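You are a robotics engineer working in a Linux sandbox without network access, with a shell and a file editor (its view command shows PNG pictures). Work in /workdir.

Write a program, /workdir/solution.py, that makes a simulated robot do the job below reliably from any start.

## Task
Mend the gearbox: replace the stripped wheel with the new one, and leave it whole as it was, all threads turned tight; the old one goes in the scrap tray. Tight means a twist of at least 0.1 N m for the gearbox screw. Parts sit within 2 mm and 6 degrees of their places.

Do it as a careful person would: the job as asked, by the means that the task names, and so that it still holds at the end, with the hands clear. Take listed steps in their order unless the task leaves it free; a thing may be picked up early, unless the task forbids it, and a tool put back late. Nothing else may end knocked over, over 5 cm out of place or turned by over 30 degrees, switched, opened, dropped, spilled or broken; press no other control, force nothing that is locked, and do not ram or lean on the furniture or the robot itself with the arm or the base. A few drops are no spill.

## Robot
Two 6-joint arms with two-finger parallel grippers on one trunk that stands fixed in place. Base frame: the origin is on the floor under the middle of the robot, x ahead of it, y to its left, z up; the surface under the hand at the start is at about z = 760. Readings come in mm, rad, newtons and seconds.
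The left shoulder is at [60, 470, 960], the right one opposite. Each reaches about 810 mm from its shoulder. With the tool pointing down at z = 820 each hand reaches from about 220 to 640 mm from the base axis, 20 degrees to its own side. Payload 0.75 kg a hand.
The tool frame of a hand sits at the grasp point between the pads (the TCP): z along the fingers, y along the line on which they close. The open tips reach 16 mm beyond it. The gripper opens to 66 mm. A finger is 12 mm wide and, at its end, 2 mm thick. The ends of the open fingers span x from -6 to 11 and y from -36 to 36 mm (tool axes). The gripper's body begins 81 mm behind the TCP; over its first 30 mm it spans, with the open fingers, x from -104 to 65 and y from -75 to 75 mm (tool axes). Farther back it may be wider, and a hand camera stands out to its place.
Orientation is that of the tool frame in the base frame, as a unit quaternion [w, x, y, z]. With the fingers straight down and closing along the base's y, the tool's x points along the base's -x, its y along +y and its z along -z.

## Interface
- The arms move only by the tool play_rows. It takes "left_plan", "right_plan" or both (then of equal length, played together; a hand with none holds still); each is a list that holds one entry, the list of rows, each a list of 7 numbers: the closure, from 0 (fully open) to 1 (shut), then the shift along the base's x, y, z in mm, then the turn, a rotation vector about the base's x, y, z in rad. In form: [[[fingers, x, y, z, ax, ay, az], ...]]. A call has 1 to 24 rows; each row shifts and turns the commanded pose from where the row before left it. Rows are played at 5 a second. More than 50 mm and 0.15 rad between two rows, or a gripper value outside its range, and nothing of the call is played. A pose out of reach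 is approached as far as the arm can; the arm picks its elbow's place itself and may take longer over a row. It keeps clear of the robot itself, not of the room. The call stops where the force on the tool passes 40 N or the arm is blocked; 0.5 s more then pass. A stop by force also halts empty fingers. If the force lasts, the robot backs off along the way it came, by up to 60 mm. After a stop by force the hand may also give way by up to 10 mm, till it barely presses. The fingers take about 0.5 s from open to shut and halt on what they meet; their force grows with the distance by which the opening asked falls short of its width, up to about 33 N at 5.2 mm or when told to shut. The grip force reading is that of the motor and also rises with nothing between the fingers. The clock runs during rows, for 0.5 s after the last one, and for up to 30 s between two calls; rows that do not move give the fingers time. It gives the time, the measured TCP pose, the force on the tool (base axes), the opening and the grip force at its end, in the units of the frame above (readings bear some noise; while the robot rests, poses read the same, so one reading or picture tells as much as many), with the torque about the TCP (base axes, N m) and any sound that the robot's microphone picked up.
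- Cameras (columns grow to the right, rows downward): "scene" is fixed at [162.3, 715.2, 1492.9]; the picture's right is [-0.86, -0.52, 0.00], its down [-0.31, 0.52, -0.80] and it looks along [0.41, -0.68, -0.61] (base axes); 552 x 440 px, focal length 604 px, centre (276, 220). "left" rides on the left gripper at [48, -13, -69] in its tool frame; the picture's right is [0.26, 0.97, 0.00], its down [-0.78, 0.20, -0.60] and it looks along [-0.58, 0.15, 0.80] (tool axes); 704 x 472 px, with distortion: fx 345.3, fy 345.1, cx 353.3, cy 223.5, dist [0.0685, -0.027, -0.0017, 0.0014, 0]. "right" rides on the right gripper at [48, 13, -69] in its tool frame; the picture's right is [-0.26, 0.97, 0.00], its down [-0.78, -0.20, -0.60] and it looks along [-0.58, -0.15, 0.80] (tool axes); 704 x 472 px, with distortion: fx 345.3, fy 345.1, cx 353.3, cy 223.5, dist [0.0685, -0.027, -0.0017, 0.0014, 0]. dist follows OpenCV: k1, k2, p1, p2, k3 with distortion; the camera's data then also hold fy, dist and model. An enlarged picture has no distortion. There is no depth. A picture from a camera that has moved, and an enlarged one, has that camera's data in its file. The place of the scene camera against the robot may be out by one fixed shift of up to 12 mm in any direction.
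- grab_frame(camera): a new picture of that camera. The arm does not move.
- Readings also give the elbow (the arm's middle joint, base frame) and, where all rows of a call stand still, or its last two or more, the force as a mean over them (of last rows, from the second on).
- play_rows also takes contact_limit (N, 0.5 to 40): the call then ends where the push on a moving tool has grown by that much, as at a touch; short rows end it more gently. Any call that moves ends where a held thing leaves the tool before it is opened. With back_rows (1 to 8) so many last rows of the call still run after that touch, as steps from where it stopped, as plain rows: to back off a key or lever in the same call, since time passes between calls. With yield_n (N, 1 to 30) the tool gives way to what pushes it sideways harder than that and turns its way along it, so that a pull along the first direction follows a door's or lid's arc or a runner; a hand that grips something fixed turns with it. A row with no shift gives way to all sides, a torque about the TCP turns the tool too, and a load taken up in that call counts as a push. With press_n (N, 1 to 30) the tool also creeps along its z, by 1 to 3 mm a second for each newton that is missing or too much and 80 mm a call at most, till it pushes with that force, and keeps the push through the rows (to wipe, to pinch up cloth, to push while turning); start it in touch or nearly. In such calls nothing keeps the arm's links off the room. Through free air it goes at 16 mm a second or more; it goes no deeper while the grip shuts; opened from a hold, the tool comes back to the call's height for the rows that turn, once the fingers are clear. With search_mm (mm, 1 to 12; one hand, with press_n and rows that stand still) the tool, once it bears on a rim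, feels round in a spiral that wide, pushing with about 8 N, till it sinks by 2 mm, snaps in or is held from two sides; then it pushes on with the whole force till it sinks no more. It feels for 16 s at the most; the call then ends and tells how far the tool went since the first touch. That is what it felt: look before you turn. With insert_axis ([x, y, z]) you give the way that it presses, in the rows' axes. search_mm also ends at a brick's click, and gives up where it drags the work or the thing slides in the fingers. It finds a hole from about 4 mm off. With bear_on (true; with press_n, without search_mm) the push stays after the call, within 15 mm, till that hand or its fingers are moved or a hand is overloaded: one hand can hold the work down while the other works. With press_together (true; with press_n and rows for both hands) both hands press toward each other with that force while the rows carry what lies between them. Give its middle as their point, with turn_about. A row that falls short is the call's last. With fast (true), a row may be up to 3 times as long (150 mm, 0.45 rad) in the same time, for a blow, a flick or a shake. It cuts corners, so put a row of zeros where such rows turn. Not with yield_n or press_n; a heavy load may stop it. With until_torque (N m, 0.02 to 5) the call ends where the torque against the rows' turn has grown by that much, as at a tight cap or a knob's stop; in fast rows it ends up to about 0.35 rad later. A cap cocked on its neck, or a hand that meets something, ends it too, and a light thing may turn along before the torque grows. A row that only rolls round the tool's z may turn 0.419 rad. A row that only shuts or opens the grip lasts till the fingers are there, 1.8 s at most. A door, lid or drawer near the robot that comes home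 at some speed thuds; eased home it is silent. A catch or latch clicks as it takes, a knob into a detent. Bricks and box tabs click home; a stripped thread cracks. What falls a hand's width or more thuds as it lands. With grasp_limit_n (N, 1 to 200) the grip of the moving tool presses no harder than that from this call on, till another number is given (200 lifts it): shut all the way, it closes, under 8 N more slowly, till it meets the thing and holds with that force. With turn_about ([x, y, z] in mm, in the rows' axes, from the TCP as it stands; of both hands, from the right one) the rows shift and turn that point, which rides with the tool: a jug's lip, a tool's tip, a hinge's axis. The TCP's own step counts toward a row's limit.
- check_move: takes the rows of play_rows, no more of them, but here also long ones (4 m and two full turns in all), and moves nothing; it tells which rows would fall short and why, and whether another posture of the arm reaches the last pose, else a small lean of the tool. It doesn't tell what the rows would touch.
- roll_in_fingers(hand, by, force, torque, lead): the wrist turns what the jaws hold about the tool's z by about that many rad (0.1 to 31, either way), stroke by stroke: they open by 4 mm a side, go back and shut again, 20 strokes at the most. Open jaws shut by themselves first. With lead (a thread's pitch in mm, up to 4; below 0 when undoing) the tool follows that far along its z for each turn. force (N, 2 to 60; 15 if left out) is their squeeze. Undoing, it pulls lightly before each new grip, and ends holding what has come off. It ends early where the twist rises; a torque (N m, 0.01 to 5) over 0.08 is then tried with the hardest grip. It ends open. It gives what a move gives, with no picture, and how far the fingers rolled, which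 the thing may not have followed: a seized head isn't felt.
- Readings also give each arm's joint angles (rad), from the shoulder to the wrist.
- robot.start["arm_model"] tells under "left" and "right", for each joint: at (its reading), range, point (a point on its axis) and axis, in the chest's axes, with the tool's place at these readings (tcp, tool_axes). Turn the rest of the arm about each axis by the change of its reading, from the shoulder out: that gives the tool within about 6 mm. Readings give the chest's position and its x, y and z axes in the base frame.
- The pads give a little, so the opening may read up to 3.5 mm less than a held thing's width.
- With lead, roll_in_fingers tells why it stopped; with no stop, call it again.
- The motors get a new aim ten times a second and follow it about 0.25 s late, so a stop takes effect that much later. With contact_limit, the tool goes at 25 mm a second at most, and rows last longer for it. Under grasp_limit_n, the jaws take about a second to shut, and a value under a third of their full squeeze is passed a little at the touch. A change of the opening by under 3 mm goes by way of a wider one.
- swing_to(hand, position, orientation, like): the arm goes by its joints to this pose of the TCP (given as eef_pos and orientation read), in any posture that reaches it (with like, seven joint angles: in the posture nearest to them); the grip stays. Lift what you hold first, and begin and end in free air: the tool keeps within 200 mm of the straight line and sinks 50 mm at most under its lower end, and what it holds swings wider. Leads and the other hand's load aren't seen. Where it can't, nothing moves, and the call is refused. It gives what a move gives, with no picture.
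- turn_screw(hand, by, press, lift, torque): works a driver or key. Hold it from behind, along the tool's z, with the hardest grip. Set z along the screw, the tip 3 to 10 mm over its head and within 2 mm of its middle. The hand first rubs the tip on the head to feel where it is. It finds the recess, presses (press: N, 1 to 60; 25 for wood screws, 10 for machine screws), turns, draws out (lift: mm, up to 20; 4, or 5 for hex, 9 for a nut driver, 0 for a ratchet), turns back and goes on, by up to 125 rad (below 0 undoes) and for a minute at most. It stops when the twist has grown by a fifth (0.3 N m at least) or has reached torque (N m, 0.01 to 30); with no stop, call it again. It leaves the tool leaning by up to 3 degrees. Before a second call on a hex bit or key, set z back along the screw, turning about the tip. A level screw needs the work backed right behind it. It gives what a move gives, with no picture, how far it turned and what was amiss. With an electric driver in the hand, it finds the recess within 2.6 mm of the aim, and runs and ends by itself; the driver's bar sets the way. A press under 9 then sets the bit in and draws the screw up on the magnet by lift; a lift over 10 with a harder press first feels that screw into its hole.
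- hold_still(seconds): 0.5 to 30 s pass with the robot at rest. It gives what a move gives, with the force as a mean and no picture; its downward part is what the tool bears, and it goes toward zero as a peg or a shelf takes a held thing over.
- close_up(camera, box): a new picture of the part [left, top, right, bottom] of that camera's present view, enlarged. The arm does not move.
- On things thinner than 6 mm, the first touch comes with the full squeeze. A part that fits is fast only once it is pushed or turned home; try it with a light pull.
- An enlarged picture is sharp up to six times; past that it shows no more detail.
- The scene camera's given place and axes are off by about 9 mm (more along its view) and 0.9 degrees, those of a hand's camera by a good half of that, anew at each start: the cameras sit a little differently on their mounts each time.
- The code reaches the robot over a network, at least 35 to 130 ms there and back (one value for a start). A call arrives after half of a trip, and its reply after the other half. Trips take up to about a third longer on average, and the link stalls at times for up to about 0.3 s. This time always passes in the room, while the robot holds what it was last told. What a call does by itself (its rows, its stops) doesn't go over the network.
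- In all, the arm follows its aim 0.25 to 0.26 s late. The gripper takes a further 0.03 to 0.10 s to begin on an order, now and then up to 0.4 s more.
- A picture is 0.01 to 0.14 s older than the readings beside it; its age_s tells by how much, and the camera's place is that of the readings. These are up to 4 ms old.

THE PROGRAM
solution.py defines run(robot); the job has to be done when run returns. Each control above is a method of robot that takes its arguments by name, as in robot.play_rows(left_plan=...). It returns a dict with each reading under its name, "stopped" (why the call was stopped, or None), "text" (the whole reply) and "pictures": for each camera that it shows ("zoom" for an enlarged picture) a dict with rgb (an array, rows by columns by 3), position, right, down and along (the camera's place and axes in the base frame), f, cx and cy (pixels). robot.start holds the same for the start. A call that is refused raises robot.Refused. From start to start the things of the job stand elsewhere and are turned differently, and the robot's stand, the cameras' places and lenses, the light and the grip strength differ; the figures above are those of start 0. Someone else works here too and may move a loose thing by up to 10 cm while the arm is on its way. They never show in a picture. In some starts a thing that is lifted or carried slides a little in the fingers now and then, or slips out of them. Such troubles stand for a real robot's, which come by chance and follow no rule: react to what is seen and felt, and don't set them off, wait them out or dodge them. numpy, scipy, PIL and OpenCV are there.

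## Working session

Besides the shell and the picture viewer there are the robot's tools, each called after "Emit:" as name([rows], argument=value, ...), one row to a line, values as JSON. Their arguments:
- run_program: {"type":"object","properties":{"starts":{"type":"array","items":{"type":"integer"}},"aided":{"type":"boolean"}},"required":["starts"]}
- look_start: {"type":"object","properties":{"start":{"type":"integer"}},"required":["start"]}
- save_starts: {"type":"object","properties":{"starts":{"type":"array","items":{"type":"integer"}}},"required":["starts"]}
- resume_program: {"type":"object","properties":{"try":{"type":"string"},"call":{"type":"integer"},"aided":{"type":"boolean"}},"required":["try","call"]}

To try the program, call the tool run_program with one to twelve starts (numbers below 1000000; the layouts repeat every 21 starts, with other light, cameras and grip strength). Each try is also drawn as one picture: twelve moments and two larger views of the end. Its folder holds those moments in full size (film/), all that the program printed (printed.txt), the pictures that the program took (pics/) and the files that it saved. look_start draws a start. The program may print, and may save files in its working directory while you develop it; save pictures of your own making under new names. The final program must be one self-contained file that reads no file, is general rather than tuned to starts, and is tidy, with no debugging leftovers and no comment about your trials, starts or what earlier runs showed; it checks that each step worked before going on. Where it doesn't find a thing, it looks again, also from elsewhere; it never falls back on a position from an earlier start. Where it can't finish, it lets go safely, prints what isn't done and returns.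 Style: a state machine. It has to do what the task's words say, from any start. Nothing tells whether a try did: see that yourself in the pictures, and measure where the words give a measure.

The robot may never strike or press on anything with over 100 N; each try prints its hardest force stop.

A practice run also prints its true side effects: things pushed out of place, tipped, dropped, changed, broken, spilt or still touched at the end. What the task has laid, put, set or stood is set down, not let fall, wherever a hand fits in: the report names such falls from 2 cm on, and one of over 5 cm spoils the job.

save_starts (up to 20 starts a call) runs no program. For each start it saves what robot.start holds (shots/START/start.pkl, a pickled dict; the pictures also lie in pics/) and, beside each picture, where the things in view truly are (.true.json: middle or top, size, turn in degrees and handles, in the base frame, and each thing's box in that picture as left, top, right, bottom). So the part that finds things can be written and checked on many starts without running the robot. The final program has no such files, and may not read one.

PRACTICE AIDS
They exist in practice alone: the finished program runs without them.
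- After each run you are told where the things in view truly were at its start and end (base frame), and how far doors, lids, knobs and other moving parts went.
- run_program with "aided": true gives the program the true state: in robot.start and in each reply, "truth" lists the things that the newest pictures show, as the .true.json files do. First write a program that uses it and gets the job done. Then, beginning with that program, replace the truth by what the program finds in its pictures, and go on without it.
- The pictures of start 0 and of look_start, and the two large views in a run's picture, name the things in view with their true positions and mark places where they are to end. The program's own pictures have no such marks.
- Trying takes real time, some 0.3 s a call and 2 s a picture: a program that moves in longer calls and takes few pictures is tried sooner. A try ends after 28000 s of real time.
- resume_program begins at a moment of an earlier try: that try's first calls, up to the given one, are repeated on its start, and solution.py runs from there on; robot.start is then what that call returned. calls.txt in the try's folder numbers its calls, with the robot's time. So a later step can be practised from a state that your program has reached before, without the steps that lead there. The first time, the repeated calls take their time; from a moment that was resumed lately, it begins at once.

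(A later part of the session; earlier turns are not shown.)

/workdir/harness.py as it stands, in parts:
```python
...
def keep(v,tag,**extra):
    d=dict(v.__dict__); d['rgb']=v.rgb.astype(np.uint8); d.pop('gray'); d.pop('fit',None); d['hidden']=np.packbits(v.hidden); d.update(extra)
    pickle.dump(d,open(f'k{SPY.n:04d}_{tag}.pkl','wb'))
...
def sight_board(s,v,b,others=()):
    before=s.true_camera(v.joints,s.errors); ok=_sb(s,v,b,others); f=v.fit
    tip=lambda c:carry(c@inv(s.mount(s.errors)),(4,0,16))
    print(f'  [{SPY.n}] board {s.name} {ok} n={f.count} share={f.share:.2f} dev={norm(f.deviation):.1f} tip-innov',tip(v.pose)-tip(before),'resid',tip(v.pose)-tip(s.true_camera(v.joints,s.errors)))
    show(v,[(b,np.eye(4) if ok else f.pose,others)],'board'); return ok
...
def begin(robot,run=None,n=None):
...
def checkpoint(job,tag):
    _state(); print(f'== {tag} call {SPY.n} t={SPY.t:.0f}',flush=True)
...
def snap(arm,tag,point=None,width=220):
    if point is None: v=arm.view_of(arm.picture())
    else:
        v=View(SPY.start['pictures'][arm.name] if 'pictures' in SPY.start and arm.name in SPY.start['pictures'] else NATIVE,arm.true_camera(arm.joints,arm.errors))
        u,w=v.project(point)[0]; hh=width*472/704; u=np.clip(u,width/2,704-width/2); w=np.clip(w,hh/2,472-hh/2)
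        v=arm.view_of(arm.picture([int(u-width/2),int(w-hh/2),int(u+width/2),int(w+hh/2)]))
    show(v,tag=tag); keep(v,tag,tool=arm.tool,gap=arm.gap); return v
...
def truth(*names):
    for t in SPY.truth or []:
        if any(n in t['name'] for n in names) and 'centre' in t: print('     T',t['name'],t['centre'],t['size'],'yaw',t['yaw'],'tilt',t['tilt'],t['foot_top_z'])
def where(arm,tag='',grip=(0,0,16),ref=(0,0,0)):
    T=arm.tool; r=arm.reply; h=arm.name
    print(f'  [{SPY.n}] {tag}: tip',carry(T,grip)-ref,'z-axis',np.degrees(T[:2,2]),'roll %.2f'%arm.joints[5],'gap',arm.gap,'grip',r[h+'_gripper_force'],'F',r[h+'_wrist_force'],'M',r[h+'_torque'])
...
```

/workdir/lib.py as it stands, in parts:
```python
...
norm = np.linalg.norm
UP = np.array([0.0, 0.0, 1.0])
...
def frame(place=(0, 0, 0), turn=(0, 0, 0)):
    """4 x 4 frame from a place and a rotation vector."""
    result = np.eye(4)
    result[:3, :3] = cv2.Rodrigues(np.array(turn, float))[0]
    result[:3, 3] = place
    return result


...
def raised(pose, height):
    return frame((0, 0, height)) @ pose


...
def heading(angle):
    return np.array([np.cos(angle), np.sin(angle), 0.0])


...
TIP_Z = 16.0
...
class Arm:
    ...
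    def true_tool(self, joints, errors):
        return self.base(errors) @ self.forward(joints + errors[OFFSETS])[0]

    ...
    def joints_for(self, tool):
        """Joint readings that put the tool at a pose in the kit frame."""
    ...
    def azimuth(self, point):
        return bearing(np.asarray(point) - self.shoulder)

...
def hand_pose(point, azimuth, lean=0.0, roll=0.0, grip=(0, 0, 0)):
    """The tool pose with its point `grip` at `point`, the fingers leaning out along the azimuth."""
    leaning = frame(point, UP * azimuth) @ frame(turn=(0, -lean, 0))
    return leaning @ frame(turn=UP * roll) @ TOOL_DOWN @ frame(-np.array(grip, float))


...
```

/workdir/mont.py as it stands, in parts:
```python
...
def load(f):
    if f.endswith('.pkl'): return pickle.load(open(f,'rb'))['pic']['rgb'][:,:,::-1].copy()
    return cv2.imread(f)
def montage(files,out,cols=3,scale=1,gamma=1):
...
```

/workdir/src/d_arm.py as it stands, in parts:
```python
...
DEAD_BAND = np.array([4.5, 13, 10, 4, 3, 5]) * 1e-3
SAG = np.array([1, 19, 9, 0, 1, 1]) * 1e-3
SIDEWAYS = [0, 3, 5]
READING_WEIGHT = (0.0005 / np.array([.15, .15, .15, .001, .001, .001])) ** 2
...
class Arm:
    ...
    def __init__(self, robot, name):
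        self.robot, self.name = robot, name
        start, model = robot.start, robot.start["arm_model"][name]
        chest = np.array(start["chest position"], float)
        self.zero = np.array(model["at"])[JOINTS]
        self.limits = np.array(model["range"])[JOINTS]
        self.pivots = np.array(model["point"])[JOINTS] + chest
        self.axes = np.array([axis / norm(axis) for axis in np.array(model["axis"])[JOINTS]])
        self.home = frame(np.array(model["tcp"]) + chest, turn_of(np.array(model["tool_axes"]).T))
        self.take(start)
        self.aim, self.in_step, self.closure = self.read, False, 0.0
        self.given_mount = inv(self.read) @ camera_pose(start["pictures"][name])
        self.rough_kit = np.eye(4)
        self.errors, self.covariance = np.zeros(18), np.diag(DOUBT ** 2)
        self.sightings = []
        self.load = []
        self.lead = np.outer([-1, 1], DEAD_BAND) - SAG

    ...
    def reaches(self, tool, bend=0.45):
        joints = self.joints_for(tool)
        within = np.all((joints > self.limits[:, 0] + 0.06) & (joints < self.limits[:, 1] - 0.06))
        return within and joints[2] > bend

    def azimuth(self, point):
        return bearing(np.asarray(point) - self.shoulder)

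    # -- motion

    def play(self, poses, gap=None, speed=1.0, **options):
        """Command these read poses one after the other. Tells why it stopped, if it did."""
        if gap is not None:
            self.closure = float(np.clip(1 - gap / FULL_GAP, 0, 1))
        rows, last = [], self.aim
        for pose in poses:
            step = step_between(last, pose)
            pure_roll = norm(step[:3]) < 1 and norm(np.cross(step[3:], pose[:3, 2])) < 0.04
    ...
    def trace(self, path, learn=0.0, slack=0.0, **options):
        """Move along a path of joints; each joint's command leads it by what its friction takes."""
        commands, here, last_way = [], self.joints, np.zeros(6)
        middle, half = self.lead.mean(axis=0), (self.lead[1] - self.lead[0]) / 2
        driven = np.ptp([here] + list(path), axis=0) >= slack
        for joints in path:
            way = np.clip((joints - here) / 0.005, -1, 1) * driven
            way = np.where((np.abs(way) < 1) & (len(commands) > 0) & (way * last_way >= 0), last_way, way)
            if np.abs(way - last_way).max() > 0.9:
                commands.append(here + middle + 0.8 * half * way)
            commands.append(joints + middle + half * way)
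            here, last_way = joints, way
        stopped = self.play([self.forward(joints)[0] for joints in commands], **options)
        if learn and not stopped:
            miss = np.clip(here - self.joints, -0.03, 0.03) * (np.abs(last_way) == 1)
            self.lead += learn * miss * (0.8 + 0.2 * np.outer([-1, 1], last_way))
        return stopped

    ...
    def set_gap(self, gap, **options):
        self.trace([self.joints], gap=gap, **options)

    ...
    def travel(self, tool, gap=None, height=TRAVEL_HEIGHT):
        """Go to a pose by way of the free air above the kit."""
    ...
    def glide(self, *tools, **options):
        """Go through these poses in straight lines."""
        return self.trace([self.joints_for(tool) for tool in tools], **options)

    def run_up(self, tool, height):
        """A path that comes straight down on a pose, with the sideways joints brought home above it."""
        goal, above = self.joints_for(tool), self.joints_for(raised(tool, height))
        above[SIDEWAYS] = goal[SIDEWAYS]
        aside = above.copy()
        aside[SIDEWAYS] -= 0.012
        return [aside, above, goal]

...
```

```bash
cd /workdir; cat src/f_job.py src/g_screws.py harness.py solution.py viz.py build.sh mont.py
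```

```text
# ---------------------------------------------------------------- the job

BOARD_HEIGHT = 772.0
# Where each camera looks at the board from: the point below the hand, its height, the hand's roll.
SURVEY = {"right": [((0, -70), 170, 0.0), ((10, -130), 150, 1.7), ((-10, -90), 140, -1.7), ((-20, -50), 115, 0.3)],
          "left": [((10, 70), 170, 0.0), ((20, 130), 150, -1.7), ((10, 90), 140, 1.7), ((10, 50), 115, -0.3)]}


class Job:
    def __init__(self, robot):
        self.robot = robot
        self.arms = {name: Arm(robot, name) for name in ("right", "left")}
        self.board = board_shape()

    def rest(self, arm):
        side = np.sign(arm.pivots[1][1])
        point = carry(arm.base(arm.errors), (310, side * 340, 1040))
        return hand_pose(point, arm.azimuth(point))

    def park(self, arm):
        arm.travel(self.rest(arm))

    def lookout(self, arm, point, height, roll=0.0):
        """A pose for looking at a point, over it or as near as the arm comfortably gets."""
        away = np.r_[point[:2], 0] - arm.shoulder * [1, 1, 0]
        place = arm.shoulder * [1, 1, 0] + away * min(1, 545 / norm(away)) + UP * height
        return hand_pose(place, bearing(away), roll=roll)

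    def locate(self):
        pictures = {name: self.robot.start["pictures"][name] for name in self.arms}
        kit = find_board([arm.view_of(pictures[name]) for name, arm in self.arms.items()], BOARD_HEIGHT)
        for name, arm in self.arms.items():
            arm.rough_kit = kit
            arm.sight_board(arm.view_of(pictures[name]), self.board)
        for arm in self.arms.values():
            arm.swing_to(self.rest(arm))
        for name, arm in self.arms.items():
            taken = [pictures[name]]
            for point, height, roll in SURVEY[name]:
                arm.travel(self.lookout(arm, point, height, roll), gap=FULL_GAP)
                taken.append(arm.picture())
                arm.sight_board(arm.view_of(taken[-1]), self.board)
            arm.sight_fingers(taken)
            self.park(arm)

    # -- screws

    def screw_stance(self, screw):
        """The arm for a screw, its pose on the head by turning angle, and the angles that a stroke spans."""
        arm = min(self.arms.values(), key=lambda a: norm((screw - a.shoulder)[:2]))
        azimuth = arm.azimuth(screw)
        for lean in np.radians([0, 15, 20]):
            upright = hand_pose((0, 0, 0), azimuth, lean, grip=(2.5 + 10 * lean, 0, TIP_Z))
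            angles = [a for a in np.linspace(-2.9, 2.9, 59)
                      if arm.reaches(frame(screw + UP * (EAR_TOP + 15), UP * a) @ upright, bend=0.25)]
            if len(angles) > 15:
                break
        inward = bearing(-screw) - azimuth - np.pi
        angles = [a for a in angles if abs(abs(wrapped(a - inward)) - CORNER_BEARING) > 0.4]
        return arm, lambda angle, z: frame(screw + UP * z, UP * angle) @ upright, (angles[0], angles[-1]), lean

    def turn_screw(self, screw, way, strokes, **options):
        arm, pose, span, lean = self.screw_stance(screw)
        first, last = span[::way]
        count = int(abs(last - first) / (0.14 if lean else 0.38)) + 1
        angles = np.linspace(first, last, count + 1)
        print('span', span, lean)
        arm.travel(pose(first, 75), gap=SCREW_GAP)
        view = arm.view_of(arm.picture())
        arm.sight_board(view, self.board)
        arm.glide(pose(first, 58), learn=0.6)
        shift, lead_in = np.zeros(3), []
        for stroke in range(strokes):
            for attempt in range(6):
                target = frame(shift) @ pose(first, EAR_TOP - 1.5)
                arm.trace(lead_in + arm.run_up(target, 17), gap=SCREW_GAP)
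                head = carry(inv(arm.tool), screw + UP * EAR_TOP) - carry(inv(pose(first, 0)), screw)
                miss = step_between(arm.tool, pose(first, EAR_TOP))[:3]
                print('   land', head, miss, shift, arm.reply[arm.name + '_wrist_force'])
                lead_in = [arm.joints_for(raised(arm.tool, 14))]
                shift[:2] += 0.35 * np.clip(miss[:2], -2, 2)
                if abs(head[0]) < 2 and abs(head[1]) < 2 and miss[2] > -1.2:
                    break
                if norm(miss[:2]) < 2:
                    shift[2] -= 1
            held = inv(pose(first, 0)) @ arm.tool
            arm.set_gap(0)
            z0 = arm.tool[2, 3]
            held = inv(pose(first, 0)) @ arm.tool
            arm.glide(*[pose(a, 0.8 * (a - first) / (2 * np.pi)) @ held for a in angles[1:]], slack=0.03, **options)
            yield arm, arm.tool[2, 3] - z0
            arm.set_gap(13.5)
            lead_in = [arm.joints_for(pose(a, 58)) for a in angles[::-1]]
import sys,pickle,time,os,traceback
sys.path.insert(0,'/workdir')
import numpy as np, cv2, lib, viz
from lib import *
class Spy:
    def __init__(s,robot,n=0):
        s._r=robot; s.start=robot.start; s.Refused=robot.Refused; s.n=n; s.t=0; s.log=[]; s.last=None; s.truth=None
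    def __getattr__(s,name):
        f=getattr(s._r,name)
        def call(**k):
            r=f(**k); s.n+=1; s.t=r.get('time_s',s.t); s.last=r
            if r.get('truth'): s.truth=r['truth']
            if r.get('stopped'): print(f'  [{s.n}] STOP {name}:',r['stopped'])
            if name not in('play_rows','grab_frame','close_up') or any(x in k for x in('press_n','until_torque','search_mm')) or 'sound' in r['text'] or 'heard' in r['text']:
                print(f'  [{s.n}] {name}:',' / '.join(l for l in r['text'].split('\n') if not l.startswith(('left_','right_','chest','time_s','left joints','right joints','truth')))[:500])
            s.log.append((s.n,name,k,{a:b for a,b in r.items() if a not in('pictures','truth')}))
            return r
        return call
def show(v,items=(),tag=''):
    cv2.imwrite(f'v{SPY.n:04d}_{tag}.jpg',viz.draw(v,items,f'{SPY.n} {tag}'),[1,92])
def keep(v,tag,**extra):
    d=dict(v.__dict__); d['rgb']=v.rgb.astype(np.uint8); d.pop('gray'); d.pop('fit',None); d['hidden']=np.packbits(v.hidden); d.update(extra)
    pickle.dump(d,open(f'k{SPY.n:04d}_{tag}.pkl','wb'))
_sb=Arm.sight_board
def sight_board(s,v,b,others=()):
    before=s.true_camera(v.joints,s.errors); ok=_sb(s,v,b,others); f=v.fit
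    tip=lambda c:carry(c@inv(s.mount(s.errors)),(4,0,16))
    print(f'  [{SPY.n}] board {s.name} {ok} n={f.count} share={f.share:.2f} dev={norm(f.deviation):.1f} tip-innov',tip(v.pose)-tip(before),'resid',tip(v.pose)-tip(s.true_camera(v.joints,s.errors)))
    show(v,[(b,np.eye(4) if ok else f.pose,others)],'board'); return ok
Arm.sight_board=sight_board
_sf=Arm.sight_fingers
def sight_fingers(s,p):
    e=s.errors.copy(); ok=_sf(s,p); print('  fingers',s.name,ok,'mount before',e[6:9],e[9:12]*1e3,'after',s.errors[6:9],s.errors[9:12]*1e3,'off',s.errors[:6]*1e3); return ok
Arm.sight_fingers=sight_fingers
JOB=None
def _state():
    job=JOB
    if job is None or SPY.n in SPY.states: return
    r=job.robot; job.robot=None; old={}
    for n,a in job.arms.items(): a.robot=None; old[n]=a.reply; a.reply={k:v for k,v in a.reply.items() if k not in('pictures','truth')}
    try: SPY.states[SPY.n]=pickle.dumps(job)
    finally:
        job.robot=r
        for n,a in job.arms.items(): a.robot=r; a.reply=old[n]
def _wrap(name):
    f=getattr(Arm,name)
    def g(s,*a,**k):
        _state(); return f(s,*a,**k)
    setattr(Arm,name,g)
for _n in('play','swing_to','picture'): _wrap(_n)
def begin(robot,run=None,n=None):
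    global SPY,JOB
    if run is None:
        SPY=Spy(robot); SPY.states={}; JOB=Job(SPY); return JOB
    if n is None: n,job=pickle.load(open(run,'rb')); states={}
    else:
        states={k:v for k,v in pickle.load(open(f'/workdir/runs/{run}/states.pkl','rb')).items() if k<=n}; job=pickle.loads(states.pop(n))
    SPY=Spy(robot,n); SPY.states=states; job.robot=SPY
    for a in job.arms.values():
        a.robot=SPY
        if a.name+'_eef_pos' in robot.start: a.take(robot.start)
    JOB=job; return job
def checkpoint(job,tag):
    _state(); print(f'== {tag} call {SPY.n} t={SPY.t:.0f}',flush=True)
def end():
    _state(); pickle.dump(SPY.states,open('states.pkl','wb')); pickle.dump(SPY.log,open('log.pkl','wb')); print('END calls',SPY.n,'t',SPY.t)
def guarded(f):
    def run(robot):
        try: f(robot)
        except Exception: traceback.print_exc(file=sys.stdout)
        finally: end()
    return run
def snap(arm,tag,point=None,width=220):
    if point is None: v=arm.view_of(arm.picture())
    else:
        v=View(SPY.start['pictures'][arm.name] if 'pictures' in SPY.start and arm.name in SPY.start['pictures'] else NATIVE,arm.true_camera(arm.joints,arm.errors))
        u,w=v.project(point)[0]; hh=width*472/704; u=np.clip(u,width/2,704-width/2); w=np.clip(w,hh/2,472-hh/2)
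        v=arm.view_of(arm.picture([int(u-width/2),int(w-hh/2),int(u+width/2),int(w+hh/2)]))
    show(v,tag=tag); keep(v,tag,tool=arm.tool,gap=arm.gap); return v
NATIVE=pickle.load(open('/workdir/shots/0/start.pkl','rb'))['pictures']['left']
def truth(*names):
    for t in SPY.truth or []:
        if any(n in t['name'] for n in names) and 'centre' in t: print('     T',t['name'],t['centre'],t['size'],'yaw',t['yaw'],'tilt',t['tilt'],t['foot_top_z'])
def where(arm,tag='',grip=(0,0,16),ref=(0,0,0)):
    T=arm.tool; r=arm.reply; h=arm.name
    print(f'  [{SPY.n}] {tag}: tip',carry(T,grip)-ref,'z-axis',np.degrees(T[:2,2]),'roll %.2f'%arm.joints[5],'gap',arm.gap,'grip',r[h+'_gripper_force'],'F',r[h+'_wrist_force'],'M',r[h+'_torque'])
def scene(tag,point,width=100):
    p=NATIVE_SCENE if 'scene' not in SPY.start.get('pictures',{}) else SPY.start['pictures']['scene']
    a=JOB.arms['right']; v=View(p,a.base(a.errors)@camera_pose(p)); u,w=v.project(point)[0]; hh=width*440/552
    q=SPY.close_up(camera='scene',box=[int(u-width/2),int(w-hh/2),int(u+width/2),int(w+hh/2)])['pictures']['zoom']
    v=View(q,a.base(a.errors)@camera_pose(q)); show(v,tag=tag); keep(v,tag); return v
NATIVE_SCENE=pickle.load(open('/workdir/shots/0/start.pkl','rb'))['pictures']['scene']
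import sys; sys.path.insert(0,'/workdir')
import harness
from harness import *
@guarded
def run(robot):
    job=begin(robot,'/workdir/runs/013_start0/ck0100_turned.pkl')
    a=job.arms['right']; a.set_gap(13.5); a.glide(raised(a.tool,18)); job.park(a)
    for x in job.arms.values(): x.in_step=True
    S=55*heading(EAR_BEARING)+[-0.7,0,0]
    for k,(a,dz) in enumerate(job.turn_screw(S,1,8)):
        where(a,'stroke %d dz %.2f'%(k,dz),ref=S)
    a.glide(raised(a.tool,20)); snap(a,'s',S+UP*45,150); truth('gearbox screw')
    checkpoint(job,'undone')
    K=np.array([-0.7,0,0]); az=a.azimuth(K)
    at=lambda z:hand_pose(K+UP*z,az,roll=wrapped(EAR_BEARING-az+np.pi),grip=(3,0,16))
    a.travel(at(90),gap=40); snap(a,'k')
    a.trace(a.run_up(at(55),25),learn=0.5); where(a); a.set_gap(0); where(a); snap(a,'k')
    T=a.tool; a.glide(raised(T,10)); where(a); snap(a,'k'); truth('gearbox screw','cover')
    a.glide(raised(T,45)); where(a); snap(a,'k'); truth('gearbox screw','cover')
    checkpoint(job,'lifted')
    P=frame((-10,146,0))@T
    a.glide(raised(P,45),raised(P,-20)); where(a); snap(a,'k')
    a.glide(raised(P,-36)); where(a); snap(a,'k'); a.set_gap(40); a.glide(raised(P,10)); snap(a,'k'); truth('gearbox screw','cover')
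    checkpoint(job,'cover off')
    for roll in (0,1.6,-1.6,2.9):
        T=hand_pose(UP*95,az,roll=roll)@frame((25,0,0))
        a.travel(T,gap=66); v=snap(a,'in'); a.sight_board(v,job.board); keep(v,'in'); snap(a,'inz',UP*30,300)
    for t in harness.SPY.truth: print(t)
import lib,cv2,numpy as np,pickle
from lib import *
from mont import montage
np.set_printoptions(precision=2,suppress=True,linewidth=170)
def cam_of(p):
    T=np.eye(4); T[:3,:3]=Rotation.from_matrix(np.array([p['right'],p['down'],p['along']]).T).as_matrix(); T[:3,3]=p['position']; return T
def draw(v,items=(),text='',gamma=0.7,mask=True):
    im=(255*(v.rgb[:,:,::-1]/255.)**gamma).astype(np.uint8).copy()
    if mask:
        c,_=cv2.findContours(v.hidden.copy(),cv2.RETR_LIST,cv2.CHAIN_APPROX_SIMPLE); cv2.drawContours(im,c,-1,(255,120,0),1)
    for it in items:
        shape,pose=it[:2]; ch=v.in_sight(shape,pose,it[2] if len(it)>2 else ())
        if not ch.any(): continue
        z=np.sqrt(v.focal[0]/345)
        P,n,off,w=v.edge_offsets(shape,pose,ch,2*z)
        for p,o in zip(v.project(P),off): cv2.circle(im,tuple((p*16).astype(int)),20,(0,255,0) if abs(o)<z else (0,0,255),-1,cv2.LINE_AA,4)
    cv2.putText(im,text,(5,20),0,0.6,(0,255,255),2); return im
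def kload(f):
    d=pickle.load(open(f,'rb')); v=View.__new__(View); v.__dict__.update(d); v.rgb=v.rgb.astype(np.float32); v.gray=v.rgb.mean(2)
    v.hidden=np.unpackbits(v.hidden)[:v.gray.size].reshape(v.gray.shape); return v
def ray(v,uv):
    K=np.array([[v.focal[0],0,v.centre[0]],[0,v.focal[1],v.centre[1]],[0,0,1]]); n=cv2.undistortPoints(np.array(uv,float).reshape(-1,1,2),K,np.array(v.distortion,float)).reshape(-1,2)
    return np.c_[n,np.ones(len(n))]@v.pose[:3,:3].T
def back(v,uv,z):
    r=ray(v,uv); return v.pose[:3,3]+r*((z-v.pose[2,3])/r[:,2])[:,None]
def lines(im,v,P,col=(0,0,255),closed=True):
    cv2.polylines(im,[(v.project(np.array(P,float))*16).astype(np.int32)],closed,col,1,cv2.LINE_AA,4)
def ring(c,r): return np.array([np.array(c,float)+r*heading(a) for a in np.arange(60)*np.pi/30])
#!/bin/bash
cd /workdir; cat src/[a-z]_*.py > lib.py
import sys,pickle,cv2,numpy as np,glob
def load(f):
    if f.endswith('.pkl'): return pickle.load(open(f,'rb'))['pic']['rgb'][:,:,::-1].copy()
    return cv2.imread(f)
def montage(files,out,cols=3,scale=1,gamma=1):
    ims=[]
    for f in files:
        im=load(f) if isinstance(f,str) else f
        if gamma!=1: im=(255*(im/255.)**gamma).astype(np.uint8)
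        im=cv2.resize(im,(int(704*scale),int(472*scale)),interpolation=cv2.INTER_AREA)
        if isinstance(f,str): cv2.putText(im,f.split('/')[-1],(5,16),0,0.5,(0,255,255),1)
        ims.append(im)
    while len(ims)%cols: ims.append(ims[0]*0)
    cv2.imwrite(out,np.vstack([np.hstack(ims[i:i+cols]) for i in range(0,len(ims),cols)]))
if __name__=='__main__':
    montage(sys.argv[5:],sys.argv[1],int(sys.argv[2]),float(sys.argv[3]),float(sys.argv[4]))
```

View /workdir/start0/pics/000_scene.png

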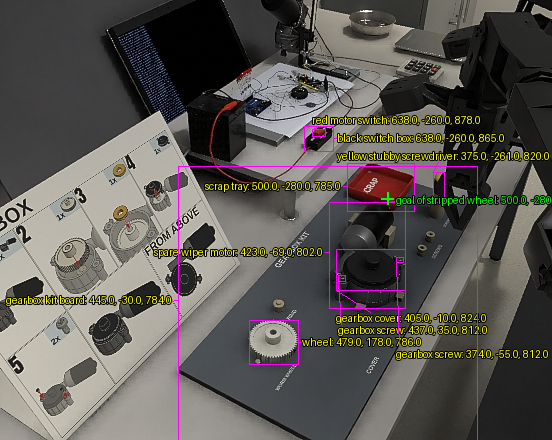

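```bash
cd /workdir; ls runs/030_start0 | head -80; cat shots/0/pics/*scene*.true.json | head -c 6000
```

```text
calls.txt
film
film.png
k0152_s.pkl
k0156_k.pkl
k0159_k.pkl
k0161_k.pkl
k0163_k.pkl
k0165_k.pkl
k0167_k.pkl
k0170_k.pkl
k0172_in.pkl
k0173_inz.pkl
k0176_in.pkl
k0177_inz.pkl
k0181_in.pkl
k0182_inz.pkl
k0186_in.pkl
k0187_inz.pkl
log.pkl
pics
printed.txt
solution.py
states.pkl
v0108_board.jpg
v0152_s.jpg
v0156_k.jpg
v0159_k.jpg
v0161_k.jpg
v0163_k.jpg
v0165_k.jpg
v0167_k.jpg
v0170_k.jpg
v0172_board.jpg
v0172_in.jpg
v0173_inz.jpg
v0176_board.jpg
v0176_in.jpg
v0177_inz.jpg
v0181_board.jpg
v0181_in.jpg
v0182_inz.jpg
v0186_board.jpg
v0186_in.jpg
v0187_inz.jpg
{"time_s": 0.0, "things": [{"name": "wheel", "centre": [479.0, 178.0, 786.0], "size": [73.0, 73.0, 28.0], "yaw": 69.0, "tilt": 0, "foot_top_z": [772.0, 800.0], "box": [249, 320, 298, 364]}, {"name": "gearbox cover", "centre": [405.0, -10.0, 824.0], "size": [127.0, 90.0, 35.0], "yaw": -125.0, "tilt": 0, "foot_top_z": [806.0, 841.0], "box": [336, 249, 405, 290]}, {"name": "gearbox screw", "centre": [437.0, 35.0, 812.0], "size": [11.0, 11.0, 15.0], "yaw": -90.0, "tilt": 0, "foot_top_z": [804.0, 819.0], "box": [338, 275, 345, 281]}, {"name": "gearbox screw", "centre": [374.0, -55.0, 812.0], "size": [11.0, 11.0, 15.0], "yaw": -90.0, "tilt": 0, "foot_top_z": [804.0, 819.0], "box": [396, 257, 403, 262]}, {"name": "scrap", "top": [500.0, -280.0, 776.0], "size": [104.0, 99.0], "yaw": -90.0}, {"name": "yellow stubby screwdriver", "centre": [375.0, -261.0, 820.0], "size": [95.0, 36.0, 33.0], "yaw": 96.0, "tilt": 83, "foot_top_z": [771.0, 869.0], "handles": [[375.0, -265.0, 846.0]], "box": [433, 172, 444, 202]}, {"name": "spare wiper motor", "centre": [423.0, -69.0, 802.0], "size": [229.0, 128.0, 61.0], "yaw": -90.0, "tilt":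 0, "foot_top_z": [771.0, 833.0], "box": [329, 202, 405, 308]}, {"name": "gearbox kit board", "centre": [445.0, -30.0, 784.0], "size": [640.0, 260.0, 48.0], "yaw": -90.0, "tilt": 0, "foot_top_z": [760.0, 808.0], "box": [178, 166, 477, 440]}, {"name": "scrap tray", "centre": [500.0, -280.0, 785.0], "size": [110.0, 105.0, 26.0], "yaw": -90.0, "tilt": 0, "foot_top_z": [772.0, 798.0], "box": [347, 163, 414, 211]}, {"name": "red motor switch", "centre": [638.0, -260.0, 878.0], "handles": [[638.0, -261.0, 881.0]], "moves": "turns", "axis": [1.0, 0.0, 0.0], "pivot": [638.0, -260.0, 876.0], "now": 12.0, "shut_open": [-12.0, 12.0], "box": [312, 129, 325, 136]}, {"name": "black switch box", "centre": [638.0, -260.0, 865.0], "size": [70.0, 32.0, 20.0], "yaw": -90.0, "tilt": 0, "foot_top_z": [855.0, 875.0], "box": [304, 126, 333, 151]}]}
```

```bash
cd /workdir; cat > reach.py <<'E'
import pickle,sys
from viz import *
job=pickle.loads(pickle.load(open('runs/030_start0/states.pkl','rb'))[152])
a=job.arms['left']
print(a.pivots,a.axes,a.limits,a.zero,a.home, a.errors, a.lead*1e3, job.arms['right'].lead*1e3,sep='\n')
S=a.shoulder; print(S)
az=a.azimuth((0,0,0))
for z in (10,30,55,100,135):
  for lean in (0,10,20,30,40):
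    out=[]
    for d in (480,520,560,580,600,620,640,660,680,700,720):
        p=S*[1,1,0]+d*heading(az)+UP*z
        T=hand_pose(p,az,np.radians(lean),grip=(3,0,16)); j=a.joints_for(T)
        out.append(j[2] if norm(a.true_tool(j,a.errors)[:3,3]-T[:3,3])<0.5 else np.nan)
    print(z,lean,np.array(out))
E
python3 reach.py; tail -40 runs/030_start0/printed.txt | cut -c1-260 | head -30
```

```text
[[  60.   470.1  912.1]
 [  60.   470.1  960.1]
 [ 124.4  358.  1237.3]
 [ 223.3  185.9 1262.1]
 [ 272.7   99.9 1274.5]
 [ 271.5  102.  1169.8]]
[[ 0.    0.   -1.  ]
 [ 0.87  0.5   0.  ]
 [ 0.87  0.5   0.  ]
 [-0.49  0.86 -0.12]
 [ 0.87  0.5   0.  ]
 [ 0.01 -0.02  1.  ]]
[[-3.05  3.05]
 [-1.82  1.22]
 [ 0.03  3.11]
 [-3.05  3.05]
 [-1.83  2.2 ]
 [-3.05  3.05]]
[ 1.05  0.24  1.21 -0.    1.72  1.05]
[[  -1.      0.     -0.01  270.5 ]
 [   0.      1.      0.02  103.9 ]
 [   0.01    0.02   -1.   1074.8 ]
 [   0.      0.      0.      1.  ]]
[  0.01  -0.     0.     0.01  -0.02   0.05  -3.52  -1.44  -0.31  -0.    -0.02  -0.01   7.07 -16.66  -0.14   0.     0.     0.05]
[[ -7.91 -23.23 -18.61  -4.    -4.15  -6.47]
 [  1.31  -5.33  -0.92   4.     0.22   1.91]]
[[ -6.66 -26.12 -16.12  -4.    -0.8   -7.74]
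 [  3.11  -4.75   0.68   4.    -1.42  -0.6 ]]
[-351.05  477.4   187.67]
10 0 [1.48 1.24 0.94 0.73 0.34  nan  nan  nan  nan  nan  nan]
10 10 [1.68 1.47 1.23 1.09 0.92 0.7  0.2   nan  nan  nan  nan]
10 20 [1.85 1.66 1.45 1.34 1.21 1.06 0.89 0.66  nan  nan  nan]
10 30 [2.   1.83 1.64 1.53 1.42 1.3  1.17 1.02 0.84 0.57  nan]
10 40 [2.13 1.96 1.79 1.69 1.59 1.49 1.37 1.25 1.11 0.94 0.74]
30 0 [1.47 1.23 0.92 0.71 0.19  nan  nan  nan  nan  nan  nan]
30 10 [1.67 1.46 1.22 1.07 0.9  0.68  nan  nan  nan  nan  nan]
30 20 [1.84 1.65 1.44 1.33 1.2  1.05 0.88 0.64  nan  nan  nan]
30 30 [2.   1.82 1.63 1.53 1.42 1.3  1.17 1.01 0.83 0.56  nan]
30 40 [2.13 1.96 1.79 1.69 1.59 1.49 1.37 1.25 1.11 0.94 0.74]
55 0 [1.45 1.21 0.89 0.67  nan  nan  nan  nan  nan  nan  nan]
55 10 [1.65 1.44 1.19 1.05 0.87 0.64  nan  nan  nan  nan  nan]
55 20 [1.83 1.64 1.43 1.31 1.18 1.03 0.85 0.6   nan  nan  nan]
55 30 [1.98 1.81 1.62 1.52 1.41 1.29 1.15 1.   0.81 0.53  nan]
55 40 [2.12 1.96 1.78 1.69 1.59 1.48 1.37 1.24 1.1  0.94 0.72]
100 0 [1.4  1.15 0.81 0.54  nan  nan  nan  nan  nan  nan  nan]
100 10 [1.6  1.39 1.13 0.98 0.79 0.5   nan  nan  nan  nan  nan]
100 20 [1.78 1.59 1.38 1.26 1.12 0.97 0.77 0.46  nan  nan  nan]
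100 30 [1.95 1.77 1.58 1.48 1.37 1.24 1.1  0.94 0.74 0.38  nan]
100 40 [2.09 1.93 1.75 1.66 1.56 1.45 1.33 1.21 1.06 0.89 0.67]
135 0 [1.34 1.08 0.7  0.26  nan  nan  nan  nan  nan  nan  nan]
135 10 [1.54 1.33 1.06 0.9  0.68  nan  nan  nan  nan  nan  nan]
135 20 [1.73 1.54 1.32 1.2  1.06 0.89 0.67  nan  nan  nan  nan]
135 30 [1.9  1.73 1.54 1.43 1.32 1.19 1.05 0.87 0.64  nan  nan]
135 40 [2.05 1.89 1.72 1.62 1.52 1.41 1.29 1.16 1.01 0.83 0.58]
     T gearbox screw [373.0, -56.0, 818.0] [11.0, 11.0, 15.0] yaw -154.0 tilt 0 [810.0, 825.0]
== undone call 152 t=395
  [157] : tip [-2.15 -2.63 79.47] z-axis [-0.02  0.7 ] roll -1.27 gap 39.4 grip 0.0 F [5.5, -8.0, -2.2] M [0.1, 0.05, 0.04]
  [158] : tip [-2.09 -1.64 97.6 ] z-axis [0.49 0.28] roll -1.28 gap 0.1 grip 26.1 F [-2.9, 4.7, 1.0] M [-0.03, -0.12, 0.14]
  [160] : tip [ -5.94   3.71 109.56] z-axis [-0.16  1.15] roll -1.28 gap 0.1 grip 25.9 F [0.7, 0.6, -1.9] M [-0.07, -0.07, 0.13]
     T gearbox cover [404.0, -11.0, 824.0] [127.0, 90.0, 35.0] yaw -124.0 tilt 0 [806.0, 841.0]
     T gearbox screw [435.0, 34.0, 818.0] [11.0, 11.0, 15.0] yaw 165.0 tilt 0 [810.0, 825.0]
     T gearbox screw [373.0, -56.0, 818.0] [11.0, 11.0, 15.0] yaw -154.0 tilt 0 [810.0, 825.0]
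  [162] : tip [ -9.05   9.26 139.68] z-axis [0.26 0.95] roll -1.28 gap 0.1 grip 25.7 F [2.3, -2.5, -3.2] M [-0.12, -0.03, -0.02]
     T gearbox cover [404.0, -11.0, 824.0] [127.0, 90.0, 35.0] yaw -124.0 tilt 0 [806.0, 841.0]
     T gearbox screw [435.0, 34.0, 818.0] [11.0, 11.0, 15.0] yaw 165.0 tilt 0 [810.0, 825.0]
     T gearbox screw [373.0, -56.0, 818.0] [11.0, 11.0, 15.0] yaw -154.0 tilt 0 [810.0, 825.0]
== lifted call 163 t=408
  [164] : tip [-16.4  147.97  94.01] z-axis [ 1.31 -0.27] roll -1.43 gap 0.1 grip 25.7 F [1.6, -1.3, 3.4] M [0.02, 0.1, 0.03]
  [166] : tip [-13.9  144.49  81.63] z-axis [ 1.73 -0.89] roll -1.43 gap 0.1 grip 25.9 F [-0.2, -1.0, 2.7] M [0.12, 0.0, 0.06]
     T gearbox cover [404.0, -11.0, 824.0] [127.0, 90.0, 35.0] yaw -124.0 tilt 0 [806.0, 841.0]
     T gearbox screw [435.0, 34.0, 818.0] [11.0, 11.0, 15.0] yaw 165.0 tilt 0 [810.0, 825.0]
     T gearbox screw [373.0, -56.0, 818.0] [11.0, 11.0, 15.0] yaw -154.0 tilt 0 [810.0, 825.0]
== cover off call 170 t=414
  [172] board left True n=128 share=1.00 dev=0.6 tip-innov [-0.24  0.22 -0.27] resid [-0.06  0.09 -0.13]
  [176] board left True n=122 share=0.99 dev=0.8 tip-innov [-0.27  0.15  0.31] resid [-0.1   0.06  0.25]
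  [181] board left True n=146 share=0.97 dev=1.2 tip-innov [-0.47  0.16  0.26] resid [-0.3   0.05  0.26]
  [186] board left True n=67 share=1.00 dev=0.6 tip-innov [-0.25 -0.1   0.07] resid [-0.18 -0.09  0.05]
{'name': 'wheel', 'centre': [479.0, 178.0, 786.0], 'size': [73.0, 73.0, 28.0], 'yaw': 69.0, 'tilt': 0, 'foot_top_z': [772.0, 800.0]}
{'name': 'gearbox cover', 'centre': [404.0, -11.0, 824.0], 'size': [127.0, 90.0, 35.0], 'yaw': -124.0, 'tilt': 0, 'foot_top_z': [806.0, 841.0]}
{'name': 'gearbox screw', 'centre': [435.0, 34.0, 818.0], 'size': [11.0, 11.0, 15.0], 'yaw': 165.0, 'tilt': 0, 'foot_top_z': [810.0, 825.0]}
{'name': 'gearbox screw', 'centre': [373.0, -56.0, 818.0], 'size': [11.0, 11.0, 15.0], 'yaw': -154.0, 'tilt': 0, 'foot_top_z': [810.0, 825.0]}
{'name': 'scrap', 'top': [500.0, -280.0, 776.0], 'size': [104.0, 99.0], 'yaw': -90.0}
{'name': 'spare wiper motor', 'centre': [422.0, -70.0, 802.0], 'size': [229.0, 128.0, 61.0], 'yaw': -89.0, 'tilt': 0, 'foot_top_z': [771.0, 833.0]}
{'name': 'gearbox kit board', 'centre': [445.0, -30.0, 784.0], 'size': [640.0, 260.0, 48.0], 'yaw': -90.0, 'tilt': 0, 'foot_top_z': [760.0, 808.0]}
```

```bash
cd /workdir; python3 - <<'E'
import cv2,pickle
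p=pickle.load(open('shots/0/start.pkl','rb'))
print(p['text'][:1500] if 'text' in p else p.keys())
E
python3 mont.py v/m.png 3 0.7 1 runs/030_start0/v0152_s.jpg runs/030_start0/v0156_k.jpg runs/030_start0/v0161_k.jpg runs/030_start0/v0172_in.jpg runs/030_start0/v0173_inz.jpg runs/030_start0/v0177_inz.jpg
```

```text
time_s: 0.0
left_eef_pos: [270.4, 103.8, 1074.7]
left_orientation: [-0.005, 0.001, 1.0, 0.01]
left_wrist_force: [0.0, -0.3, 0.2]
left_torque: [0.03, 0.0, 0.01]
left_finger_gap: 66.0
left_gripper_force: 0.1
left_joint angles: [1.049, 0.241, 0.0, 1.206, 0.0, 1.717, 1.045]
left_elbow: [123.5, 358.3, 1236.5]
right_eef_pos: [266.2, -112.6, 1064.1]
right_orientation: [-0.005, -0.003, 1.0, -0.009]
right_wrist_force: [0.1, 0.0, -0.5]
right_torque: [0.03, 0.0, 0.02]
right_finger_gap: 65.7
right_gripper_force: 0.0
right_joint angles: [1.047, 0.199, 0.0, 1.3, 0.0, 1.663, 1.042]
right_elbow: [119.3, -367.8, 1241.3]
chest position: [-0.0, 0.1, 960.1]
chest axes: [[1.0, 0.0, 0.0], [0.0, 1.0, 0.0], [0.0, 0.0, 1.0]]
```

View /workdir/v/m.png

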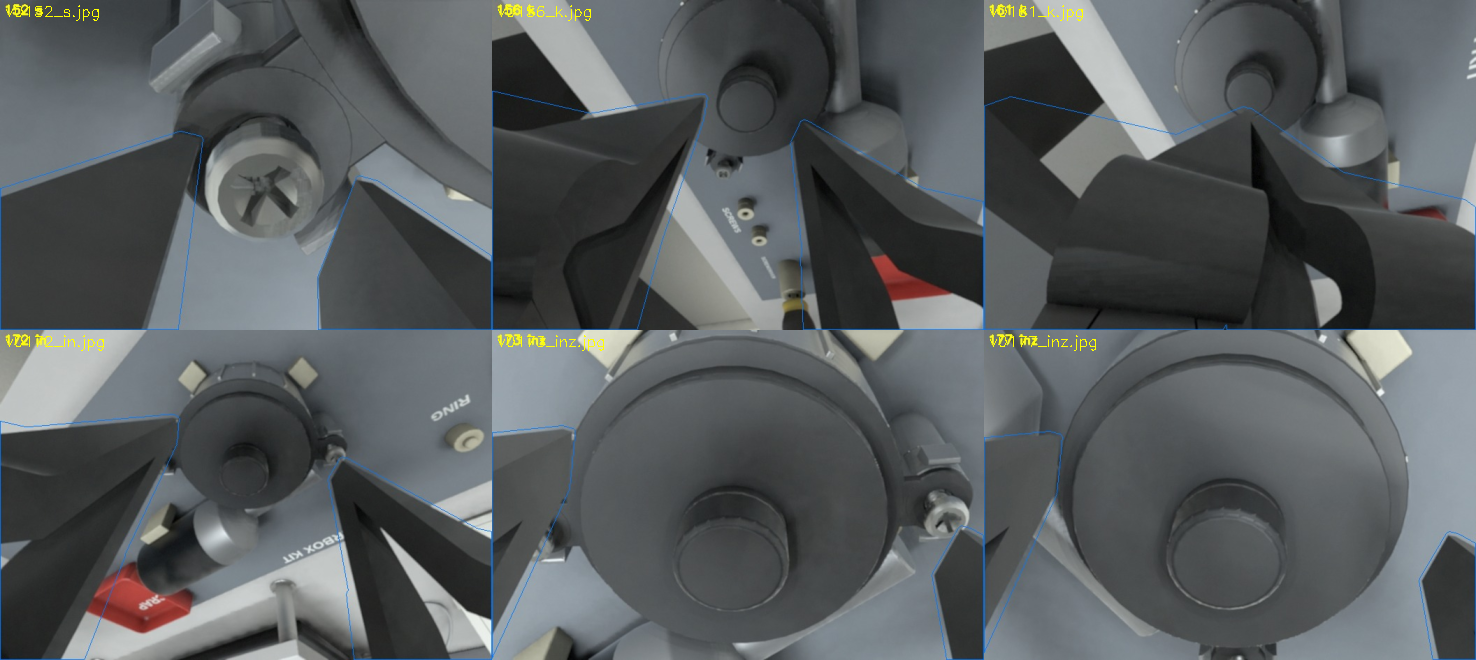

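```bash
cd /workdir; python3 - <<'E'
import json,glob,numpy as np
for s in range(20):
    T={}
    for f in glob.glob(f'shots/{s}/pics/*.true.json'):
        for t in json.load(open(f))['things']: T.setdefault(t['name'],t)
    g=np.array(T['gearbox cover']['centre']); 
    w=T.get('wheel')
    print(s,g[:2],'wheel kit',(np.array(w['centre'])-g)[:2] if w else None,'base',w['centre'] if w else None,w['tilt'] if w else None, 'dL %.0f dR %.0f'%(np.hypot(g[0]-60,g[1]-470),np.hypot(g[0]-60,g[1]+470)), 'wheel dL %.0f'%np.hypot(w['centre'][0]-60,w['centre'][1]-470) if w else '', [k for k in T if k not in('wheel','gearbox cover','gearbox screw','scrap','yellow stubby screwdriver','spare wiper motor','gearbox kit board','scrap tray','red motor switch','black switch box')])
E
python3 - <<'E'
import sys; sys.path.insert(0,'/workdir')
import os; os.chdir('/workdir')
from mont import montage
montage([f'shots/{s}/pics/000_left.png' for s in (0,1,2,3,5,7,8,15,16)],'v/m.png',3,0.7,0.8)
E
```

```text
0 [405. -10.] wheel kit [ 74. 188.] base [479.0, 178.0, 786.0] 0 dL 591 dR 575 wheel dL 511 []
1 [405. -60.] wheel kit [  2. 161.] base [407.0, 101.0, 786.0] 0 dL 632 dR 536 wheel dL 507 []
2 [455. -60.] wheel kit [ -8. 224.] base [447.0, 164.0, 786.0] 0 dL 661 dR 569 wheel dL 493 ['red supply lead', 'red battery lead']
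3 [355.  90.] wheel kit [  6. 135.] base [361.0, 225.0, 786.0] 0 dL 481 dR 633 wheel dL 388 ['red battery lead', 'red crocodile clip', 'red supply lead', 'black battery lead', 'loose-ended white wire']
4 [355.  40.] wheel kit [125. 252.] base [480.0, 292.0, 786.0] 0 dL 521 dR 589 wheel dL 456 ['red battery lead', 'red crocodile clip', 'red supply lead', 'black battery lead', 'lead battery']
5 [455.  40.] wheel kit [113. 314.] base [568.0, 354.0, 783.0] 15 dL 584 dR 645 wheel dL 521 ['red battery lead']
6 [455. -60.] wheel kit [ -7. 205.] base [448.0, 145.0, 786.0] 0 dL 661 dR 569 wheel dL 506 ['red supply lead', 'red battery lead', 'black battery lead', 'yellow pointer', 'red crocodile clip']
7 [405.  40.] wheel kit [ 51. 186.] base [456.0, 226.0, 786.0] 0 dL 551 dR 616 wheel dL 465 []
8 [405.  90.] wheel kit [ 98. 196.] base [503.0, 286.0, 786.0] 0 dL 513 dR 658 wheel dL 480 ['red battery lead', 'gearbox leaflet', 'red supply lead', 'red crocodile clip', 'black battery lead']
9 [405.  40.] wheel kit [ 87. 293.] base [492.0, 333.0, 786.0] 0 dL 551 dR 616 wheel dL 453 ['red battery lead', 'red crocodile clip', 'red supply lead', 'black battery lead']
10 [455.  90.] wheel kit [125. 214.] base [580.0, 304.0, 786.0] 0 dL 548 dR 685 wheel dL 546 ['red battery lead', 'red supply lead']
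11 [405.  90.] wheel kit [ -8. 244.] base [397.0, 334.0, 786.0] 0 dL 513 dR 658 wheel dL 363 ['red battery lead', 'red supply lead', 'red crocodile clip', 'black battery lead']
12 [355.  90.] wheel kit [-33. 193.] base [322.0, 283.0, 786.0] 0 dL 481 dR 633 wheel dL 322 ['red battery lead', 'gearbox leaflet', 'red crocodile clip', 'red supply lead']
13 [405.  40.] wheel kit [-40. 186.] base [365.0, 226.0, 786.0] 0 dL 551 dR 616 wheel dL 391 ['red battery lead', 'gearbox leaflet', 'red crocodile clip', 'red supply lead', 'black battery lead']
14 [455.  90.] wheel kit [144.  78.] base [599.0, 168.0, 786.0] 0 dL 548 dR 685 wheel dL 618 []
15 [405.  90.] wheel kit [ 91. 312.] base [496.0, 402.0, 783.0] 16 dL 513 dR 658 wheel dL 441 ['red battery lead', 'red crocodile clip', 'red supply lead', 'black battery lead']
16 [405. 140.] wheel kit [ 46. 285.] base [451.0, 425.0, 786.0] 0 dL 477 dR 701 wheel dL 394 ['red battery lead', 'red supply lead', 'gearbox leaflet', 'red crocodile clip', 'black battery lead']
17 [355.  90.] wheel kit [ 16. 174.] base [371.0, 264.0, 786.0] 0 dL 481 dR 633 wheel dL 373 ['red battery lead', 'red supply lead', 'red crocodile clip', 'black battery lead', 'loose-ended white wire']
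18 [405.  90.] wheel kit [-65. 119.] base [340.0, 209.0, 786.0] 0 dL 513 dR 658 wheel dL 383 ['gearbox leaflet', 'red battery lead', 'red supply lead', 'red crocodile clip', 'black battery lead']
19 [405. 140.] wheel kit [ 57. 282.] base [462.0, 422.0, 786.0] 0 dL 477 dR 701 wheel dL 405 ['red battery lead']
```

View /workdir/v/m.png

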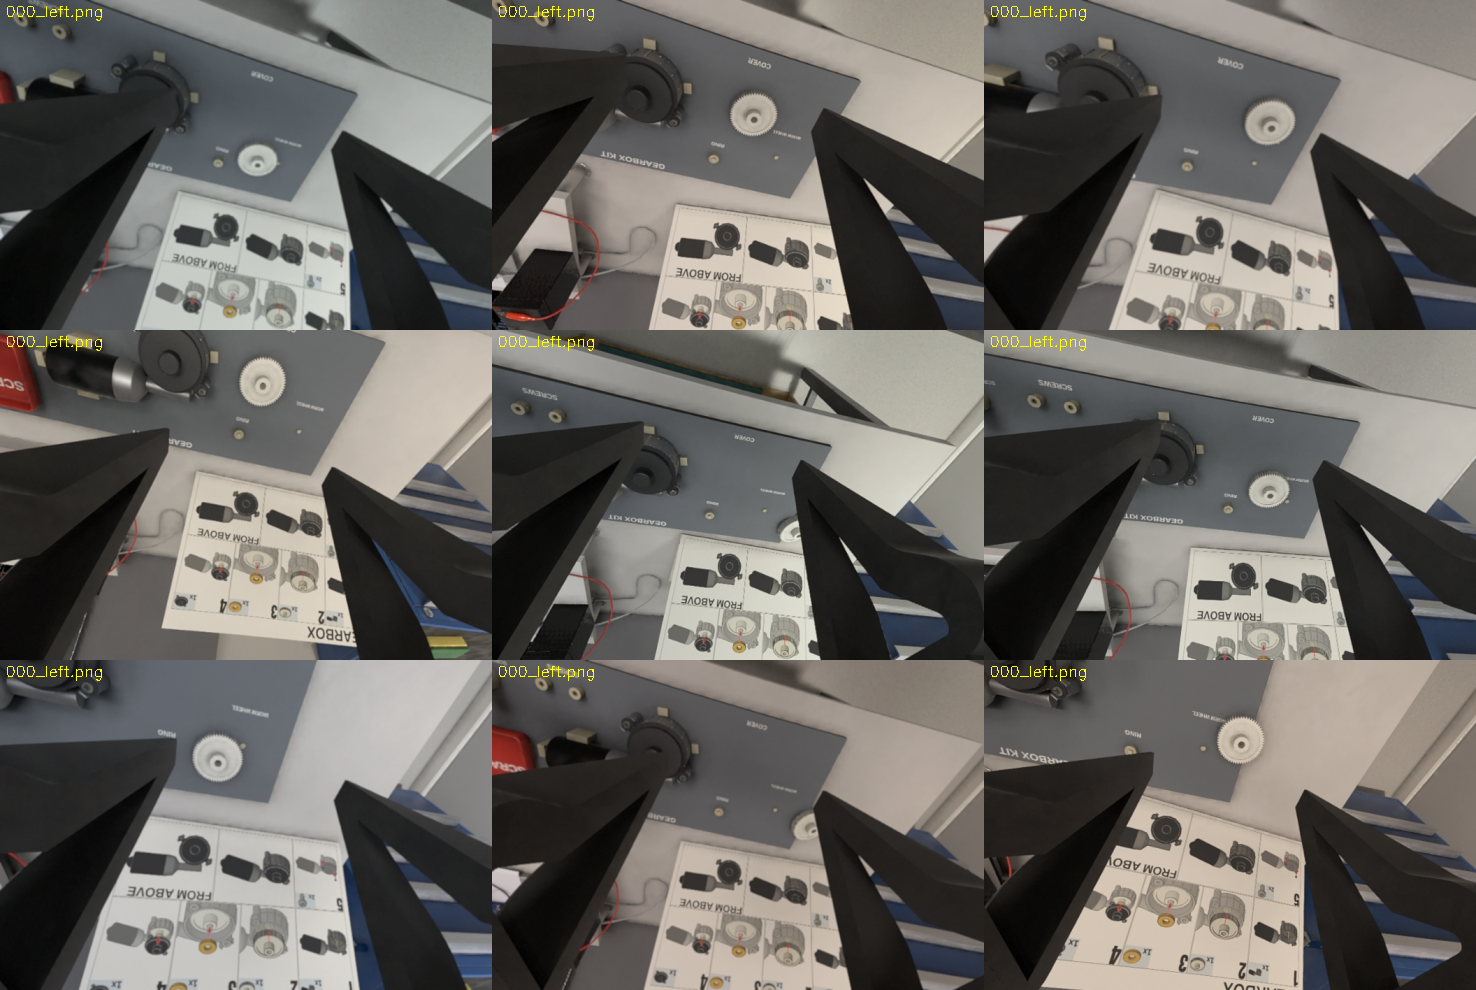

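```bash
cd /workdir; python3 - <<'E'
import re
s=open('src/d_arm.py').read()
s=s.replace('''        if learn and not stopped:
            miss = np.clip(here - self.joints, -0.03, 0.03) * (np.abs(last_way) == 1)
            self.lead += learn * miss * (0.8 + 0.2 * np.outer([-1, 1], last_way))
''','''        if learn and not stopped and here[2] > 0.4:
            miss = np.clip(here - self.joints, -0.01, 0.01) * (np.abs(last_way) == 1)
            self.lead += learn * miss * (0.8 + 0.2 * np.outer([-1, 1], last_way))
            self.lead = np.clip(self.lead, USUAL_LEAD - 0.015, USUAL_LEAD + 0.015)
''')
s=s.replace("SIDEWAYS = [0","USUAL_LEAD = np.outer([-1, 1], DEAD_BAND) - SAG\nSIDEWAYS = [0")
s=s.replace("self.lead = np.outer([-1, 1], DEAD_BAND) - SAG","self.lead = USUAL_LEAD.copy()")
s=s.replace('''    # -- motion
''','''    def lean_for(self, *points):
        """The least outward lean of the fingers with which the arm comfortably reaches all these points."""
        for lean in np.radians(np.arange(0, 41, 2.5)):
            if all(self.reaches(hand_pose(point, self.azimuth(point), lean, grip=(0, 0, TIP_Z)), bend=0.75)
                   for point in points):
                return lean
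        return None

    # -- motion
''')
open('src/d_arm.py','w').write(s)
E
./build.sh
cat > solution.py <<'E'
import sys; sys.path.insert(0,'/workdir')
import harness
from harness import *
@guarded
def run(robot):
    job=begin(robot,'030_start0',152)
    a=job.arms['left']
    K=np.array([-0.7,0,0]); az=a.azimuth(K); lean=a.lean_for(K+UP*100); print(np.degrees(lean))
    at=lambda z,K=K:hand_pose(K+UP*z,a.azimuth(K),lean,grip=(3,0,16))
    a.travel(at(90),gap=40); snap(a,'k'); where(a)
    a.trace(a.run_up(at(55),25),learn=0.5); where(a); a.set_gap(0); where(a); snap(a,'k')
    T=a.tool; a.glide(raised(T,10)); where(a); snap(a,'k'); truth('gearbox screw','cover')
    a.glide(raised(T,45)); where(a); snap(a,'k'); truth('gearbox screw','cover')
    checkpoint(job,'lifted')
    P=np.array([-20,140,0])
    a.glide(at(100,P),at(35,P)); where(a); snap(a,'k')
    a.glide(at(19,P)); where(a); snap(a,'k'); a.set_gap(40); a.glide(at(60,P)); snap(a,'k'); truth('gearbox screw','cover')
    checkpoint(job,'cover off')
    for roll in (0,1.6,-1.6,2.9):
        T=hand_pose(UP*95,az,lean,roll=roll)@frame((25 if roll==0 else 0,0,0))
        a.travel(T,gap=66); v=snap(a,'in'); a.sight_board(v,job.board); keep(v,'in'); snap(a,'inz',UP*30,300); snap(a,'inzz',UP*35,130)
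    for t in harness.SPY.truth: print(t)
E
```

```text
(no output)
```

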